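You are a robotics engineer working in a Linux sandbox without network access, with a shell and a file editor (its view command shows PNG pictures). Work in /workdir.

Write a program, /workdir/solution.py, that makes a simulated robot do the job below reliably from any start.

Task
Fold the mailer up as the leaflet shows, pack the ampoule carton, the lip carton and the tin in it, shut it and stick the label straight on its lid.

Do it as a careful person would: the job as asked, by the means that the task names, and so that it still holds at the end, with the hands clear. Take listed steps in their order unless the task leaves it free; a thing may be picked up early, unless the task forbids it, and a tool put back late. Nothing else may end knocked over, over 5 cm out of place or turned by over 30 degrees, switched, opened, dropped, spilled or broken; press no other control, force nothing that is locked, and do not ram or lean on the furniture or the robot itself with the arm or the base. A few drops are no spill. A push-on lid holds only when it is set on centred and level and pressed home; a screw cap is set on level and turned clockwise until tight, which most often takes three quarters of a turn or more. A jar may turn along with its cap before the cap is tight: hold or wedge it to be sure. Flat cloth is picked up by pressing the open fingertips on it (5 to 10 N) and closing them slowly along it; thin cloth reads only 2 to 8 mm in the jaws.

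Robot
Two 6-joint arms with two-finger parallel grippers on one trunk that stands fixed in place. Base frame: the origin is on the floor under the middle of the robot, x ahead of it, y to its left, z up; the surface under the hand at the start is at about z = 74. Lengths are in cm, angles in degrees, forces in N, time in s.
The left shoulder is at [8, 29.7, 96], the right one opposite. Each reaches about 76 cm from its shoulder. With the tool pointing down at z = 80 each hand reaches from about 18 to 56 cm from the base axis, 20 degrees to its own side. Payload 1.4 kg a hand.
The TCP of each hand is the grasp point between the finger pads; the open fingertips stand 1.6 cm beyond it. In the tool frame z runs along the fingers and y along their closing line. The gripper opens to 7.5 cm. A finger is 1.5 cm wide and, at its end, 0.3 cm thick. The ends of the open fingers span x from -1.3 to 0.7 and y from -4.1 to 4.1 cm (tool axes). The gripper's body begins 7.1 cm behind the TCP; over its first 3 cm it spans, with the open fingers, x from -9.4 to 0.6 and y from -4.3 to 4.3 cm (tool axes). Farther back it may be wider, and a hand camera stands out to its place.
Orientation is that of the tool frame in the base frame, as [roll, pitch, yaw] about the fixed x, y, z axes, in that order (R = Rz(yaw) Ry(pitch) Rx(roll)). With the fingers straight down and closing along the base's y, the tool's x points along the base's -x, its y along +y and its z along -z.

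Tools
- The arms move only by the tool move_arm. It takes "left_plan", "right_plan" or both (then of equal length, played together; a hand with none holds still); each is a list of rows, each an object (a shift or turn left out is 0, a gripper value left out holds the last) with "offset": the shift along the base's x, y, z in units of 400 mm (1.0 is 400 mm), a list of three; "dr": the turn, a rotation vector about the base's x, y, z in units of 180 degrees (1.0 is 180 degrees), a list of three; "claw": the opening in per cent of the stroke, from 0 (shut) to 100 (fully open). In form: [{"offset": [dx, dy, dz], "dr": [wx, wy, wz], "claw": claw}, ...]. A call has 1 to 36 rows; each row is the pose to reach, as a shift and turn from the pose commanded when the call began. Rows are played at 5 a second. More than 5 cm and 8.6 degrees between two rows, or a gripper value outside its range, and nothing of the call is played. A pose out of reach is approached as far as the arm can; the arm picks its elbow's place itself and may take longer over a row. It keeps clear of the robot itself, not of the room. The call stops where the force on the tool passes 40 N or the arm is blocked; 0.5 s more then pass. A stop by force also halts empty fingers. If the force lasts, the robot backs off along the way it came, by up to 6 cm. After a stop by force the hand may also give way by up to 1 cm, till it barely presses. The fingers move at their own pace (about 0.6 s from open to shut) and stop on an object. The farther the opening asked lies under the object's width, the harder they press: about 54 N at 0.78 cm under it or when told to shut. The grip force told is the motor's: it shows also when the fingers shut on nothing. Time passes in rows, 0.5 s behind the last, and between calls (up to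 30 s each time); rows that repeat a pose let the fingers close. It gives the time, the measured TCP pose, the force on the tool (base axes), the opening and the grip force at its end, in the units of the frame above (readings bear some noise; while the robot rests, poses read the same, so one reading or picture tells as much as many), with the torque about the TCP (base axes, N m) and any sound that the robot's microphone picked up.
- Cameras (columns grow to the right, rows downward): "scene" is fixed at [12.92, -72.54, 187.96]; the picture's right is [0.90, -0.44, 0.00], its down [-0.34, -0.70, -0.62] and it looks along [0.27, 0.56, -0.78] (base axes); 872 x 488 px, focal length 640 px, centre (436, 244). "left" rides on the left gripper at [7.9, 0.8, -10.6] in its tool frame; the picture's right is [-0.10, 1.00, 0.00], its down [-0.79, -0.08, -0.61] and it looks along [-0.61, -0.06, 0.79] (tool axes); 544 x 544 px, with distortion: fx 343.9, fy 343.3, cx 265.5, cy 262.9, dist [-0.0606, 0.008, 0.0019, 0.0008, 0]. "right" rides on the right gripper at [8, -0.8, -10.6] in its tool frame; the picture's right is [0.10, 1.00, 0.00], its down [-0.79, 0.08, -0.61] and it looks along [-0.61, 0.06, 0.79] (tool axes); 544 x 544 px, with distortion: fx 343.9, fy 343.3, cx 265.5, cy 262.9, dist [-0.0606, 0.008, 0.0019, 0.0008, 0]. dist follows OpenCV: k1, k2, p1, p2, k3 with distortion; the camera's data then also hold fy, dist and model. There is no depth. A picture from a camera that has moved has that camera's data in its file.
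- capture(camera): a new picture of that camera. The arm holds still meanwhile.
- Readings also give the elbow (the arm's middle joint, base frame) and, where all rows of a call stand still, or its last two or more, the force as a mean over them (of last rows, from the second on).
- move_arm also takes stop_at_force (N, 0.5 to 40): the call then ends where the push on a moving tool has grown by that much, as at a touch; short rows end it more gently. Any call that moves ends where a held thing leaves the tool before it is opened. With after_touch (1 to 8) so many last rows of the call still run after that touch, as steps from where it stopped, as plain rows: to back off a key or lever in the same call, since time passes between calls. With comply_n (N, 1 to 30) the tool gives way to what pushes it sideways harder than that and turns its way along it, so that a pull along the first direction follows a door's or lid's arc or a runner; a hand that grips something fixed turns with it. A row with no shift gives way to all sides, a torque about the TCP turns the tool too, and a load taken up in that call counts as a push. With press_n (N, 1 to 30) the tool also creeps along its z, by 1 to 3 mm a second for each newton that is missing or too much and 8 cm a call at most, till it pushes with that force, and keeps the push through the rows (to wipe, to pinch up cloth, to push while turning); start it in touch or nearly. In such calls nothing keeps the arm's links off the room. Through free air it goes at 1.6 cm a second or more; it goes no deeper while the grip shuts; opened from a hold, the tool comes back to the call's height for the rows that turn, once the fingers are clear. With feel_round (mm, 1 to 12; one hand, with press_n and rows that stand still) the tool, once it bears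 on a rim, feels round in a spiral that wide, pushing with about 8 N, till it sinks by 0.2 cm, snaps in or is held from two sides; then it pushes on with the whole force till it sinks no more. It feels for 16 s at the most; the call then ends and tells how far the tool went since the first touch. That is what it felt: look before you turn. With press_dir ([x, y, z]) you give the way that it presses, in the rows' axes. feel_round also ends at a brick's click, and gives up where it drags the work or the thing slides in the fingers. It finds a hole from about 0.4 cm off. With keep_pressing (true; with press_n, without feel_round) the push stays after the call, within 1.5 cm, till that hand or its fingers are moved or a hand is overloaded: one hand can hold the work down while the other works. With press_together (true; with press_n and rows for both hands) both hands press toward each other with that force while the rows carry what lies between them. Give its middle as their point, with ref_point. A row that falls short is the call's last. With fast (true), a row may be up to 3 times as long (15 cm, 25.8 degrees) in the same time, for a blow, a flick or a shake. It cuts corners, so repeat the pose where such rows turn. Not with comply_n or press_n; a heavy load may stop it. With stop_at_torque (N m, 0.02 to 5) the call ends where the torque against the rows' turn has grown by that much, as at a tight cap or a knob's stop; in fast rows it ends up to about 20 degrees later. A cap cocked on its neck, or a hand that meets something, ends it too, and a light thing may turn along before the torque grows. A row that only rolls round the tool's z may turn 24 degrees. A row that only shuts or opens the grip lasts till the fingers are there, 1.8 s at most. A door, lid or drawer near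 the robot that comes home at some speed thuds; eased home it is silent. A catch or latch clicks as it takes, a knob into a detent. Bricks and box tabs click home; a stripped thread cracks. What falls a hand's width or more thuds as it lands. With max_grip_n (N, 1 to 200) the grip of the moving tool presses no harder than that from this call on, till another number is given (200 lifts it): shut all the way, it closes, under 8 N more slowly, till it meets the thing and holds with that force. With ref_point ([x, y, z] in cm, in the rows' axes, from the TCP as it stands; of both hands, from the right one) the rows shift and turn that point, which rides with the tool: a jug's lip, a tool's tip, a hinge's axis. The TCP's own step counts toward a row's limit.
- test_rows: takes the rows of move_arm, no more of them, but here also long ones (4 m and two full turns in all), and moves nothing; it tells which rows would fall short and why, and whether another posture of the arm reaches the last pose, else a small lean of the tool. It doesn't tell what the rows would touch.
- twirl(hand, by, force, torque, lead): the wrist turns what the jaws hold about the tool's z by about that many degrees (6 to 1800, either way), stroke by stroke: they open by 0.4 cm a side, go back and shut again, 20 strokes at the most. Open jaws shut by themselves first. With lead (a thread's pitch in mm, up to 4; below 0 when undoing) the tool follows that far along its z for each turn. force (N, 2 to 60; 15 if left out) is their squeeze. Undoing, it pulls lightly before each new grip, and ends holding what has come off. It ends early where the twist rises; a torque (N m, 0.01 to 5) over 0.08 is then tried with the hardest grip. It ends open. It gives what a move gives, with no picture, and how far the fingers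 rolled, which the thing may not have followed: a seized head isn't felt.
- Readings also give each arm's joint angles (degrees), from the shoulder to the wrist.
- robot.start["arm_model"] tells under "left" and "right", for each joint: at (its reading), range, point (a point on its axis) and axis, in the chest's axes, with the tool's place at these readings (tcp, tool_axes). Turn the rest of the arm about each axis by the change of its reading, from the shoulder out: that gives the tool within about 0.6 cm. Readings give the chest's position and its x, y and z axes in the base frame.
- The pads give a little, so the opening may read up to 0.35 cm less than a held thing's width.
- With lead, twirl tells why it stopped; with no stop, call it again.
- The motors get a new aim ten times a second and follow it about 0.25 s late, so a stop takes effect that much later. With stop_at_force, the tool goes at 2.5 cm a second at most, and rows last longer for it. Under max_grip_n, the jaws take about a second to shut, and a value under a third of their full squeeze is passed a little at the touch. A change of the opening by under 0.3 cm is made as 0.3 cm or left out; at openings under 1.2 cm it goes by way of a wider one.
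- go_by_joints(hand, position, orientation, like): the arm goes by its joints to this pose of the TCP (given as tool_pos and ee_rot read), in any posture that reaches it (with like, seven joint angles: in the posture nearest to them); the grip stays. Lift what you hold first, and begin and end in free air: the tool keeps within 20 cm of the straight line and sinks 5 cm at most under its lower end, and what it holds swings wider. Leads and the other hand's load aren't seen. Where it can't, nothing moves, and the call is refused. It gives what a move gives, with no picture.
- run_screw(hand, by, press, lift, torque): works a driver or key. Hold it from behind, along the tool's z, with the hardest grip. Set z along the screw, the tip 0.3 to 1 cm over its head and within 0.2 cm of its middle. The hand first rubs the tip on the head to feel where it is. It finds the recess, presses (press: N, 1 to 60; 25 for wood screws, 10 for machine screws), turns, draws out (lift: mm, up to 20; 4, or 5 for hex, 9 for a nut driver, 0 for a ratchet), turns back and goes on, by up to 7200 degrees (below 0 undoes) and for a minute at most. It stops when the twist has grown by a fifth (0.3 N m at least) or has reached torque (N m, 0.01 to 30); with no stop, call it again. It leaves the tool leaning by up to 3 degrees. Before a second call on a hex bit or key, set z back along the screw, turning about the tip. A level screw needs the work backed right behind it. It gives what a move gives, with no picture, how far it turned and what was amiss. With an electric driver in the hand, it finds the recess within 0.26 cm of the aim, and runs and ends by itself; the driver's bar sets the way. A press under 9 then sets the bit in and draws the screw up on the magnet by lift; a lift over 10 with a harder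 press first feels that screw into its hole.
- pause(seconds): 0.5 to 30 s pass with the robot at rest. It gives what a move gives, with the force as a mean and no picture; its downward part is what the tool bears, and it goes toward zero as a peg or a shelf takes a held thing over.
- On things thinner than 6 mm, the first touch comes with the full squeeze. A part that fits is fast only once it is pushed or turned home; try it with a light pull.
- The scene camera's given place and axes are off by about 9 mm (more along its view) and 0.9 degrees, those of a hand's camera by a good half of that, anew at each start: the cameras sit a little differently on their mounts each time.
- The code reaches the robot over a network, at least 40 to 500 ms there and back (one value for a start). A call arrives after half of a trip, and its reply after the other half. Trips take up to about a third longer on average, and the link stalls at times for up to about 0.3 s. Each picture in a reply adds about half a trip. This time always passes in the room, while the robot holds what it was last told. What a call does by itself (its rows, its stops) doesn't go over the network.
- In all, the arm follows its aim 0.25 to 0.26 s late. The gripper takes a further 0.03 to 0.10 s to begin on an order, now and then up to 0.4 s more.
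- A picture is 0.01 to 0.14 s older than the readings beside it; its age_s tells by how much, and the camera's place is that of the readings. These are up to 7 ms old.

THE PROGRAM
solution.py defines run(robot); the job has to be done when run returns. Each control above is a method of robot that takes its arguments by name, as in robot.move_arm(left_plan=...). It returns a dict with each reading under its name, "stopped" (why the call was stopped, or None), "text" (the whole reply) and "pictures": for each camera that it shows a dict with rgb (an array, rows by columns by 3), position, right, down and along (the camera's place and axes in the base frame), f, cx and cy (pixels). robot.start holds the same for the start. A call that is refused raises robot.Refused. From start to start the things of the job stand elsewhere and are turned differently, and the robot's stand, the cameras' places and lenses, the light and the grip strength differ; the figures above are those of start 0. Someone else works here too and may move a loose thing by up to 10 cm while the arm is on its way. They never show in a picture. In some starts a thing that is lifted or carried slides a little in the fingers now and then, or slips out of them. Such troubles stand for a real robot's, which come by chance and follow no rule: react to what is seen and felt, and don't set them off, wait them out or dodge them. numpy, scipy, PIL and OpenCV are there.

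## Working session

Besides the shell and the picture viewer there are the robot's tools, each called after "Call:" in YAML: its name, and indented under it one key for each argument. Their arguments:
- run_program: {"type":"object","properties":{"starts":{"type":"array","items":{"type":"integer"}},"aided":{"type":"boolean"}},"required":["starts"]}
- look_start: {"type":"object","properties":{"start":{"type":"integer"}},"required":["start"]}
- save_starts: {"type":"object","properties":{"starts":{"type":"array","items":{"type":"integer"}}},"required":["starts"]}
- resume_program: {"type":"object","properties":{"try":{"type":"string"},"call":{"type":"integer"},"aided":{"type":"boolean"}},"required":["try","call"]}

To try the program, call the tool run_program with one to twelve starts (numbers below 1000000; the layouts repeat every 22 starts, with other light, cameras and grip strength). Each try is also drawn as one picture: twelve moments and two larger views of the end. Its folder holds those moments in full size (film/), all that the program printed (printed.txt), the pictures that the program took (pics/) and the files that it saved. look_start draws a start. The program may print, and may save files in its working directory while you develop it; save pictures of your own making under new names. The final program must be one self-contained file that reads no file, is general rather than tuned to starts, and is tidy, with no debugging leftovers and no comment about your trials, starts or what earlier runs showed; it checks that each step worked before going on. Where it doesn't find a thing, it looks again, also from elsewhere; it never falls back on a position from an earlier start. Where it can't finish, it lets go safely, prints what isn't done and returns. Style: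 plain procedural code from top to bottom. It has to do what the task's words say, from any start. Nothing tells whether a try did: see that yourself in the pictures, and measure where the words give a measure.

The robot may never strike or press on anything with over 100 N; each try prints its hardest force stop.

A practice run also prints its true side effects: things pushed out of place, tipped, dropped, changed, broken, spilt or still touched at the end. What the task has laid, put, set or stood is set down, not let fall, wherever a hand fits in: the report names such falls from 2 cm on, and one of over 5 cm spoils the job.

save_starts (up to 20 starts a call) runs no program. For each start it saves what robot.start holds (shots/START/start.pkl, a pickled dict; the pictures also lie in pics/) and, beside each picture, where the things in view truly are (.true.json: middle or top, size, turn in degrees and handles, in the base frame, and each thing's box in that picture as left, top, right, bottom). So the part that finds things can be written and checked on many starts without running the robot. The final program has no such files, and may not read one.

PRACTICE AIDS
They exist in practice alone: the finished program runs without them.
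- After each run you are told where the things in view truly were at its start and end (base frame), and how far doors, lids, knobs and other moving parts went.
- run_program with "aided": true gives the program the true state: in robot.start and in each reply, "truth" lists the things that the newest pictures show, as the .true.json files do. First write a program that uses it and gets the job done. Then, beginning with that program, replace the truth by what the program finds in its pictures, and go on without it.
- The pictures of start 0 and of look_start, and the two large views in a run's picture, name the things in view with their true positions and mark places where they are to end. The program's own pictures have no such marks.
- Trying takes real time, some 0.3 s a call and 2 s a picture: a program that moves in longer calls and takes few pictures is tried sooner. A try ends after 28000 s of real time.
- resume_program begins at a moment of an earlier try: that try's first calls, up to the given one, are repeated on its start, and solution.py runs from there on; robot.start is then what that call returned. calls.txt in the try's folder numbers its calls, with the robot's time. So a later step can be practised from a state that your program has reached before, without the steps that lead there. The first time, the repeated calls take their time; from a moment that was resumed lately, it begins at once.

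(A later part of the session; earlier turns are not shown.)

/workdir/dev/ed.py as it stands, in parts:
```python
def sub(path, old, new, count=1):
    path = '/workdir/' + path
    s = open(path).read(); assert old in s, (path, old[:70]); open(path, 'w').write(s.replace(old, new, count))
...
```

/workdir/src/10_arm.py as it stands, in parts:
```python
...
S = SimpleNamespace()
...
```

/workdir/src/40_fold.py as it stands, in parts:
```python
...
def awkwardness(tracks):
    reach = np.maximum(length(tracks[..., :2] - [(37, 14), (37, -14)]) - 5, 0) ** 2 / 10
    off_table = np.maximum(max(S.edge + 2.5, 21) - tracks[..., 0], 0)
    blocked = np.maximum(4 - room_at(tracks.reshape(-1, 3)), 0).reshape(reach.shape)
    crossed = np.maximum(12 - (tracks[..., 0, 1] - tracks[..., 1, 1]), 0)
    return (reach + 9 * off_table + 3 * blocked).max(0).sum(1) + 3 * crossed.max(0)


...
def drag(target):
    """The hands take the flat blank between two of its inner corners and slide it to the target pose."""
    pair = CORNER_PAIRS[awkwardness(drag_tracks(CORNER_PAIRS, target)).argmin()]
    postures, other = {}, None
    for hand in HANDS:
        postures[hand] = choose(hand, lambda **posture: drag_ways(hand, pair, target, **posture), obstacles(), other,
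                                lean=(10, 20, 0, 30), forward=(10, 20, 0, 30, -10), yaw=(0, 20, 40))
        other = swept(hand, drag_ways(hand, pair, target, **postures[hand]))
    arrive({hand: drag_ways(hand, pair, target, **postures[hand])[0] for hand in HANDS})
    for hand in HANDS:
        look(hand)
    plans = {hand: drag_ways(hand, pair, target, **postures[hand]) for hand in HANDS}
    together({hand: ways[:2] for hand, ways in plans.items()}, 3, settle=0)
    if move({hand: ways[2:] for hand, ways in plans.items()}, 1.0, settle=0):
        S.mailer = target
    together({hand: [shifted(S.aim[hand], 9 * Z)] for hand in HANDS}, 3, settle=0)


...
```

```bash
cd /workdir && cat dev/aid.py dev/mk dev/lg dev/ed.py dev/vis.py dev/box.py dev/pry.py
```

```text
# ================================================================ development aids
import builtins, pickle, json, base64, sys, time
np.set_printoptions(precision=2, suppress=True, linewidth=200)
T = {}; QS = []
DRY = __name__ == '__main__'
def log(*a):
    if DRY: builtins.print(*a)
    else:
        with open('log.txt', 'a') as f: builtins.print(*a, file=f)
def note(r):
    for t in r.get('truth') or []: T[t['name']] = t
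def short(n): return ''.join(w[0] if w not in ('wing', 'top') else w[0].upper() for w in n.split())
def angles(r):
    d = {t['name'].replace('mailer ', ''): t for t in r.get('truth') or []}
    m = d.get('mailer')
    return (f"{m['centre'][0]},{m['centre'][1]},{m['yaw']:.0f} t{m.get('tilt')} " if m else '') + ' '.join(short(n) + ':%.0f' % t['now'] for n, t in sorted(d.items()) if 'now' in t and abs(t['now']) > 1.5)
class Spy:
    def __init__(self, robot): self.r = robot; self.start = robot.start; self.n = 0; self.Refused = robot.Refused; self.looks = []
    def move_arm(self, **kw):
        r = self.r.move_arm(**kw); self.n += 1; note(r)
        extra = [l for l in r['text'].split('\n') if l and not l.startswith(('left_', 'right_', 'left joints allow', 'right joints allow', 'time_s', 'chest', 'truth', 'stops so'))]
        if extra or r['stopped']: log('   TEXT', (r['stopped'] or '')[:75], [e[:150] for e in extra if not e.startswith('stopped')], r['left_ft_force'], r['right_ft_force'])
        return r
    def capture(self, camera):
        r = self.r.capture(camera=camera); self.n += 1; note(r)
        if VERBOSE: log(f'#{self.n + BASE} cap {camera[0]}', angles(r))
        self.looks.append(dict(call=self.n + BASE, camera=camera, truth=dict(T), fresh=[t['name'] for t in r.get('truth') or []], state=state(('room', 'clutter')), reply={k: v for k, v in S.reply.items() if k not in ('pictures', 'truth')}))
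        if not DRY: pickle.dump(self.looks, open('looks.pkl', 'wb'))
        return r
    def __getattr__(self, k): return getattr(self.r, k)
def state(skip=()): return pickle.loads(pickle.dumps({k: (v if k not in ('aim', 'sent') else {h: tuple(w) for h, w in v.items()}) for k, v in vars(S).items() if k not in ('robot', 'reply', *skip)}))
def checkpoint(name):
    log(f'== {name} t={S.reply["time_s"]}')
    if not DRY: pickle.dump((S.robot.n + BASE, state(), T), open(f'cp_{name}.pkl', 'wb'))
def why(arm, cloud, other):
    c = arm.centres[:arm.real]; d, i = cloud.query(c); d = d - arm.radii; r, b = np.unravel_index(d.argmin(), d.shape)
    loc = (cloud.data[i[r, b]] - placed(S.mailer, np.zeros(3))) @ about(Z, S.mailer[2])
    out = 'cloud %.1f ball %d row %d/%d at %s' % (d.min(), b, r, arm.real, loc.round(0))
    out += ' table %.1f' % (c[..., 2] - TABLE - arm.radii)[:, :len(ARM_BALLS)].min()
    out += ' beam %.1f' % (np.hypot(np.maximum(arm.centres[:, 5:, 0] - BEAM[0], 0), np.maximum(arm.centres[:, 5:, 2] - BEAM[1], 0)) - arm.radii[5:]).min()
    if other is not None: out += ' arm %.1f' % min((length(arm.centres[:, :, None] - o[None, None]) - arm.radii[:, None] - other.radii).min() for o in other.centres)
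    return out
_move, _choose = move, choose
def move(plans, *a, **k):
    ok = _move(plans, *a, **k)
    f = sys._getframe(1); names = []
    while f and len(names) < 2:
        if f.f_code.co_name not in ('stroke', 'grip', 'together'): names.append(f'{f.f_code.co_name}:{f.f_lineno}')
        f = f.f_back
    if VERBOSE and not DRY and (VERBOSE > 1 or not names[0].startswith(('travel', 'let_go')) or not ok):
        B = about(Z, S.mailer[2])
        for h, w in list(plans.items())[:1 if names[0].startswith(('lead_round', 'pinch_fold')) else 2]:
            f1 = lambda v: ' '.join('%.1f' % x for x in v)
            log(f'#{S.robot.n + BASE} {names[0].split(":")[0]} {h[0]} tip {f1(tip_on_mailer(h))} err {f1((as_true(h, reading(h)).p - w[-1].p) @ B * (OUTWARD[h], 1, 1))} F {" ".join("%.0f" % x for x in np.array(S.reply[h + "_ft_force"]) @ B * (OUTWARD[h], 1, 1))} g{S.reply[h + "_finger_gap"]} |', angles(S.reply))
    return ok
def choose(hand, make, cloud, other, **choices):
    t = time.time(); c = _choose(hand, make, cloud, other, **choices); ways = make(**c); arm = swept(hand, ways)
    cost = trouble(hand, ways, cloud, other)
    if cost > 3 or (DRY and '-v' in sys.argv):
        log('  choose', sys._getframe(1).f_code.co_name, hand[0], {k: (v if np.ndim(v) < 2 else [i for i, x in enumerate(choices[k]) if x is v][0]) for k, v in c.items()},
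            'cost %.1f margin %.0f q3 %.0f strain %.0f room %.1f (%.1fs)' % (cost, limit_margin(arm.q), arm.q[:, 2].min(), arm.strain, room_for(arm, cloud, other).min(), time.time() - t), why(arm, cloud, other) if room_for(arm, cloud, other).min() < 1 else '')
    return c
_stroke = stroke
def stroke(hand, ways, *a, **k):
    if sys._getframe(1).f_code.co_name == 'travel':
        arm = swept(hand, [S.aim[hand]._replace(push=np.zeros(3)), *ways]); room = room_for(arm, obstacles(), standing(OTHER[hand])).min()
        if room < 1: log('  TRAVEL', hand, sys._getframe(2).f_code.co_name, 'room %.1f margin %.0f' % (room, limit_margin(arm.q)), why(arm, obstacles(), standing(OTHER[hand])))
    return _stroke(hand, ways, *a, **k)
def pose_of(t): return np.array([t['centre'][0], t['centre'][1], t['yaw']])
def true_folds(): return {**({'front wall': 0} if DRY else {}), **{n[7:].replace('lid wing', 'wing'): t['now'] for n, t in T.items() if 'now' in t and n.startswith('mailer ')}}
_learn = learn
def learn(fit):
    ok = _learn(fit); tf = true_folds(); st = dict(zip(NAMES[1:], fit.state[9:]))
    line = '   fit %s %s sh %.2f st %.2f n%d cam %.1f %.1f' % (fit.view.hand[0], 'ok' if ok else 'BAD', fit.share, fit.stray, len(fit.view.edges), length(fit.state[:3]), length(fit.state[3:6]))
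    line += ' M %.1f %.1f %.0f' % tuple(fit.state[6:9])
    if 'mailer' in T: d = fit.state[6:9] - pose_of(T['mailer']); line += ' (d %.1f %.1f %.1f)' % (d[0], d[1], wrap(d[2]))
    line += ''.join(' %s:%.0f%s' % (short(n), st[n], '/%.0f' % tf[n] if n in tf else '') for n in st if n in fit.guessed or abs(st[n] - tf.get(n, st[n])) > 12)
    if VERBOSE or not ok: log(line)
    return ok
class Dry:
    Refused = RuntimeError
    def __init__(self, start):
        self.start = pickle.load(open(f'/workdir/shots/{start}/start.pkl', 'rb')); self.time = 0; self.pics = 0
        self.start['truth'] = sum((json.load(open(f'/workdir/shots/{start}/pics/000_{c}.true.json'))['things'] for c in ('scene', 'left', 'right')), [])
        self.s = {k: v for k, v in self.start.items() if k != 'truth'}; self.s['text'] = ''
    def move_arm(self, **kw):
        for h in HANDS:
            for r in kw.get(h + '_plan', [])[-1:]:
                self.s[h + '_tool_pos'] = np.array(self.s[h + '_tool_pos']) + 40 * np.array(r['offset'])
                self.s[h + '_ee_rot'] = Rotation.from_matrix(turned(180 * np.array(r['dr'])) @ Rotation.from_euler('xyz', self.s[h + '_ee_rot'], degrees=True).as_matrix()).as_euler('xyz', degrees=True)
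                self.s[h + '_finger_gap'] = r['claw'] * 0.075; n = len(kw[h + '_plan'])
        self.s['time_s'] = round(self.s['time_s'] + 0.8 + 0.2 * n, 1)
        return dict(self.s)
    def capture(self, camera): return dict(self.s)
def begin(robot):
    global BASE
    _set_up(robot); S.robot = Spy(robot); note(robot.start); S.done = []
    if RESUME:
        BASE, st, t = pickle.loads(base64.b64decode(RESUME)); T.update(t)
        for k, v in st.items(): setattr(S, k, v if k not in ('aim', 'sent') else {h: Way(*w) for h, w in v.items()})
        if not DRY: note(robot.start)
        else:
            for h, w in S.sent.items(): robot.s.update({h + '_tool_pos': w.p - FINGERTIP * w.R[:, 2], h + '_ee_rot': Rotation.from_matrix(w.R).as_euler('xyz', degrees=True)})
_set_up, set_up = set_up, begin
def print(*a):
    log('PRINT', *a)
    if not DRY: builtins.print(*a)
    else: raise SystemExit
def tracked(f):
    def g(*a, **k):
        name = '_'.join([f.__name__] + [x for x in a if isinstance(x, str)]).replace(' ', '_')
        if DRY and '-v' in sys.argv: log('>', name, S.mailer)
        if not DRY and sys._getframe(1).f_code.co_name.endswith('_next'): checkpoint('%03d_%s' % (S.robot.n + BASE, name))
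        if name == STOP: raise Stop
        return f(*a, **k)
    return g
class Stop(Exception): pass
STOP = None
for n in 'fold_front_wall fold_front_ear lift_side_flap fold_back_ear roll_left_side roll_right_side slide_box pack fold_lid_flaps shut_lid stick_label lay_straight'.split(): globals()[n] = tracked(globals()[n])
if DRY:
    def look(hand, guesses=None, spread=None):
        S.robot.looks.append(0); S.folds.update({n: a[-1] for n, a in (guesses or {}).items()})
    def picture(hand): S.robot.looks.append(0)
    def find_mailer(views, unsure=()): return True
    def tip_on_mailer(hand): return (S.aim[hand].p - placed(S.mailer, np.zeros(3))) @ about(Z, S.mailer[2]) * (OUTWARD[hand], 1, 1)
    def true_up(hand): pass
    def pinch(hand, name, force=200): grip(hand, 0, force)
    _seat = seat_tabs
    def seat_tabs(hand, R):
        try: _seat(hand, R)
        except Failed as e:
            if 'click' not in str(e): raise
    def survey(unsure=()):
        look_from(LOOKOUTS)
        if hasattr(S, 'room'): return
        S.mailer = pose_of(T['mailer']); S.mailer[2] = wrap(S.mailer[2] + 90) - 90; L = S.places['label'] = pose_of(T['label']); S.places['feeder'] = np.r_[placed(L, (0, 4.3, 0))[:2], L[2]]; S.edge = L[0] - 24
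        tray = pose_of(T['goods tray']) if 'goods tray' in T else np.array([T['tin']['centre'][0] + 2.5, T['tin']['centre'][1], T['tin']['yaw']])
        cl = np.zeros(TABLE_CELLS.shape[:2], np.uint8)
        for pose, size in ((tray, (13.5, 30.5)), (S.places['feeder'], (12.5, 15)), (np.array([S.edge + 70, S.mailer[1], -90]), (36, 38))):
            cl |= (abs((TABLE_CELLS - placed(pose, np.zeros(3))) @ about(Z, pose[2]))[..., :2] < np.array(size) / 2).all(-1)
        S.clutter = TABLE_CELLS[cl > 0]; S.room = cv2.distanceTransform(1 - cl, cv2.DIST_L2, 5) - cv2.distanceTransform(cl, cv2.DIST_L2, 5) - 0.5 + cl
BASE, VERBOSE, RESUME = 0, 1, None
#!/usr/bin/env python3
"""mk TEST [-r cp.pkl] [-d starts...] [-u]: builds solution.py from src + dev aids, and dry-runs it"""
import sys,glob,base64,subprocess,os
os.chdir('/workdir'); a=sys.argv[1:]
parts=sorted(glob.glob('src/*.py'))+['dev/aid.py']+[a[0]]
s=''.join(open(p).read() for p in parts)
if '-r' in a: s+='RESUME = %r\n'%base64.b64encode(open(a[a.index('-r')+1],'rb').read())
s+='''if DRY:
    run(Dry(int(sys.argv[1]))); print('dry ok', S.reply['time_s'], 's', S.robot.n, 'calls', len(S.robot.looks), 'looks')
'''
open('solution.py','w').write(s); compile(s,'solution.py','exec')
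if '-d' in a:
    for k in a[a.index('-d')+1:]:
        if not k.isdigit(): break
        r=subprocess.run(['python3','solution.py',k]+(['-v'] if '-v' in a else []),capture_output=True,text=True)
        print('--- start',k); print('\n'.join(l for l in r.stdout.split('\n') if l and ' cap ' not in l and 'CHECKP' not in l)+r.stderr[-600:])
#!/bin/bash
# lg [run-number-or-dir] [grep pattern]
cd /workdir; if [ -z "$1" ] || [ "$1" = - ]; then d=$(ls -d runs/* | tail -1); else d=$(ls -d runs/$1* | tail -1); fi; echo $d; grep -E "${2:-.}" $d/log.txt | cut -c1-200; cat $d/printed.txt | tail -8
def sub(path, old, new, count=1):
    path = '/workdir/' + path
    s = open(path).read(); assert old in s, (path, old[:70]); open(path, 'w').write(s.replace(old, new, count))
def between(path, first, last, new):
    """replaces from `first` up to (not including) `last`"""
    path = '/workdir/' + path
    s = open(path).read(); a = s.index(first); b = s.index(last, a) if last else len(s)
    open(path, 'w').write(s[:a] + new + s[b:])
A, M, V, L, F, W, P, D, B, R = ('src/' + n + '.py' for n in '10_arm 20_mailer 30_vision 35_look 40_fold 45_walls 50_pack 55_lid 60_label 70_run'.split())
import glob, pickle, json, sys, time
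exec(''.join(open(p).read() for p in sorted(glob.glob('/workdir/src/*.py'))))
from PIL import Image
np.set_printoptions(precision=2, suppress=True, linewidth=200)
def log(*a): print(*a)
def short(n): return ''.join(w[0] if w not in ('wing', 'top') else w[0].upper() for w in n.split())
def load_picture(path):
    d = json.load(open(path[:-4] + '.json')); d['rgb'] = np.array(Image.open(path).convert('RGB')); return d
def load_state(st):
    for k, v in st.items(): setattr(S, k, v if k not in ('aim', 'sent') else {h: Way(*w) for h, w in v.items()})
def load_cp(path):
    n, st, T = pickle.load(open(path, 'rb')); load_state(st); return T
def looks(run):
    d = glob.glob(f'/workdir/runs/{run}')[0]; L = pickle.load(open(d + '/looks.pkl', 'rb'))
    files = sorted(glob.glob(d + '/pics/*.png'), key=lambda f: int(f.split('/')[-1].split('_')[0]))[-len(L):]
    for l, f in zip(L, files):
        assert f.endswith(l['camera'] + '.png'), f
        l['file'] = f
    return L
def open_look(l, state=None):
    load_state(pickle.loads(pickle.dumps(state or l['state']))); S.reply = dict(l['reply'])
    return view_of(l['camera'], load_picture(l['file']))
def now_state(): return np.r_[np.zeros(6), S.mailer, [S.folds[n] for n in NAMES[1:]]]
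def draw(view, state=None, text='', zoom=1, marks=(), edges=True, mask=None):
    im = np.clip(view.rgb[..., ::-1] * 1.3, 0, 255).astype(np.uint8).copy()
    if mask is not None: im[cv2.morphologyEx(np.uint8(mask), cv2.MORPH_GRADIENT, disc(1)) > 0] = (255, 0, 255)
    im = cv2.resize(im, None, fx=zoom, fy=zoom)
    dot = lambda p, r, c: cv2.circle(im, tuple(np.round((p + .5) * zoom - .5).astype(int)), r, c, -1)
    if edges:
        for p in view.edges: dot(p, 0, (0, 255, 255))
    if state is not None:
        for p in visible_rim(view, state)[0]: dot(p, 1, (255, 120, 0))
    if len(marks):
        for p in projected(view, view.eye, np.array(marks))[0]:
            if abs(p).max() < 2000: dot(p, 3, (0, 0, 255))
    im = im[::-1, ::-1].copy()
    cv2.putText(im, text, (4, 22), 0, 0.7, (0, 255, 0), 2)
    return im
def sheet(ims, cols, scale=1.0, out='/workdir/v/a.png'):
    ims = [cv2.resize(i, (int(544 * scale), int(544 * scale * i.shape[0] / i.shape[1])), interpolation=cv2.INTER_AREA) for i in ims]
    h = max(i.shape[0] for i in ims); ims = [np.pad(i, ((0, h - i.shape[0]), (0, 0), (0, 0))) for i in ims]
    ims += [ims[0] * 0] * (-len(ims) % cols)
    cv2.imwrite(out, np.vstack([np.hstack(ims[k:k + cols]) for k in range(0, len(ims), cols)]))
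def run(robot):
    set_up(robot)
    try:
        if not RESUME: survey(); checkpoint('survey')
        see_through(fold_next, 20); checkpoint('box'); log('DONE box')
    except Failed as e: log('FAILED', e)
    except Stop: log('STOPPED')
U = 4
def pw(radius, z, inward=0.0, down=0.0, lean=-3, yaw=12, forward=11, gap=6):
    R = about(Z, -yaw) @ about(X, forward) @ tool(lean, spin=90)
    place = (U + 0.55 * (1 - cos_sin(lean)[0]) * np.sign(lean), -FLOOR_V - radius, z + 0.5 * abs(R[2, 0]))
    return at('right', place, R, gap, inward * Y - down * Z, finger=-Y)
# (z, N, down, lean, yaw, forward)
VAR = {
 'B': [(0, 9, 3, -3, 14, 8), (0, 9, 2, 28, 14, 8), (0, 9, 2, 28, -4, 20)],
 'B40': [(0, 9, 3, -3, 14, 8), (0, 9, 2, 40, 18, 8), (0, 9, 2, 40, -4, 20)],
 'C': [(0, 9, 3, 0, 14, 8), (0.7, 9, 0, 0, 14, 8), (0.5, 9, 0, 30, 16, 8), (0.3, 9, 0, 30, -4, 20)],
 'D': [(0, 9, 3, -3, 24, 3), (0.1, 9, 0, 30, 24, 3), (0.1, 9, 0, 30, -4, 20)],
 'E': [(0, 9, 3, 3, -14, 8), (0.1, 9, 0, -20, -14, 8), (0.1, 9, 0, -20, 4, 20)],
 'G': [(0, 9, 3, 0, 0, 2), (0.8, 9, 0, 0, 0, 2), (0.8, 9, 0, 0, 0, 20)],
}
def fw(): return '%5.1f' % true_folds()['front wall']
def run(robot):
    global VERBOSE
    set_up(robot)
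    try:
        survey(); x = max(S.edge + 15.8, 37.3); log('edge', S.edge, 'goal', work_pose(x), S.places['label'], T.get('label', {}).get('centre'))
        lay_straight(x); checkpoint('laid')
        path = [pw(8.3, 9), pw(8.3, 0), pw(6.8, 0, 9, 0, 28, 0, 21), pw(6.8, 0, 9, 0, -20, 0, 21)]
        hold_down('left', [(2, 3.8), (0, 3.8), (-2, 3.8)], path, [{'front wall': 90}], (0, -4, -18))
        look('right'); checkpoint('held'); VERBOSE = 0
        for stepwise in (True, False):
            for name, rows in VAR.items():
                post = rows[0][3:]
                try:
                    stroke('right', [pw(8.0, 1.0, 0, 0, *post), pw(8.0, 0.1, 0, 0, *post), pw(8.0, 0, 0, 6, *post)], cm=1.2)
                    floor = tip_on_mailer('right')[2] - 3 * cos_sin(post[2])[1]
                    stroke('right', [pw(8.0, floor, 2, 4, *post), pw(6.9, floor, 10, 4, *post), pw(6.9, floor, 9, 4, *post)], cm=0.6)
                    edge = np.clip(3 * cos_sin(post[2])[0] * cos_sin(post[1])[0] - tip_on_mailer('right')[1] - FLOOR_V - WALL, -0.8, 0.8)
                    ways = [pw(WALL + edge, floor + z, *rest) for z, *rest in rows[1:]]
                    ways += [pw(WALL + edge - 0.1, floor + 0.9, 9, -1, *rows[-1][3:]), pw(WALL + edge - 0.1, floor + 0.9, 3.5, -1, *rows[-1][3:])]
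                    out = []
                    for part in [[w] for w in ways] if stepwise else [ways[:-1], ways[-1:]]:
                        stroke('right', part, settle=0); out.append(fw() + '(%.0f)' % felt('right')[0])
                    log('%3s' % name, 'floor %5.2f edge %5.2f' % (floor, edge), *out, 'in %.1f' % (tip_on_mailer('right')[1] + FLOOR_V + WALL - 2.8), angles(S.reply))
                    stroke('right', [pw(8.0, 1.0, 0, 0, *rows[-1][3:])], settle=0)
                    if true_folds()['front wall'] > 0.5: log('rest', fw())
                except Failed as e: log(name, 'FAILED', e); stroke('right', [pw(8.1, 2.0)])
                if true_folds()['front wall'] > 1.5: raise Failed('bent')
        checkpoint('end')
    except Failed as e: log('FAILED', e)
```

```bash
cd /workdir && python3 - <<'E'
exec(open('dev/ed.py').read())
sub(F, "max(S.edge + 2.5, 21)", "max(S.edge + 2.5, 23.5)")
sub(F, "lean=(10, 20, 0, 30), forward=(10, 20, 0, 30, -10), yaw=(0, 20, 40))", "lean=(10, 20, 0, 30), forward=(10, 0, 20, -10, 30), yaw=(0, 20, 40, 70))")
E
timeout 500 dev/mk dev/probe2.py -d 10 20 11 15
```

```text
--- start 10
edge 17.799999999999997 goal [ 37.3   6.  -90. ]
== laid t=67.6
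PRINT dry ok 67.6 s 21 calls 18 looks
--- start 20
edge 21.9 goal [ 37.7   7.  -90. ]
  choose drag r {'lean': 0, 'forward': -10, 'yaw': 70} cost 5.0 margin 2 q3 118 strain 3 room 2.2 (0.5s) 
== laid t=66.8
PRINT dry ok 66.8 s 21 calls 18 looks
--- start 11
edge 23.299999999999997 goal [ 39.1  -9.5 -90. ]
  choose drag r {'lean': 0, 'forward': 30, 'yaw': 70} cost 7.3 margin 4 q3 101 strain 3 room 0.4 (0.5s) cloud 0.4 ball 42 row 17/19 at [14. 27.  8.] table 5.1 beam 6.9 arm 5.8
== laid t=70.4
PRINT dry ok 70.4 s 21 calls 18 looks
--- start 15
edge 17.0 goal [ 37.3  -3.  -90. ]
== laid t=44.6
PRINT dry ok 44.6 s 16 calls 14 looks
```

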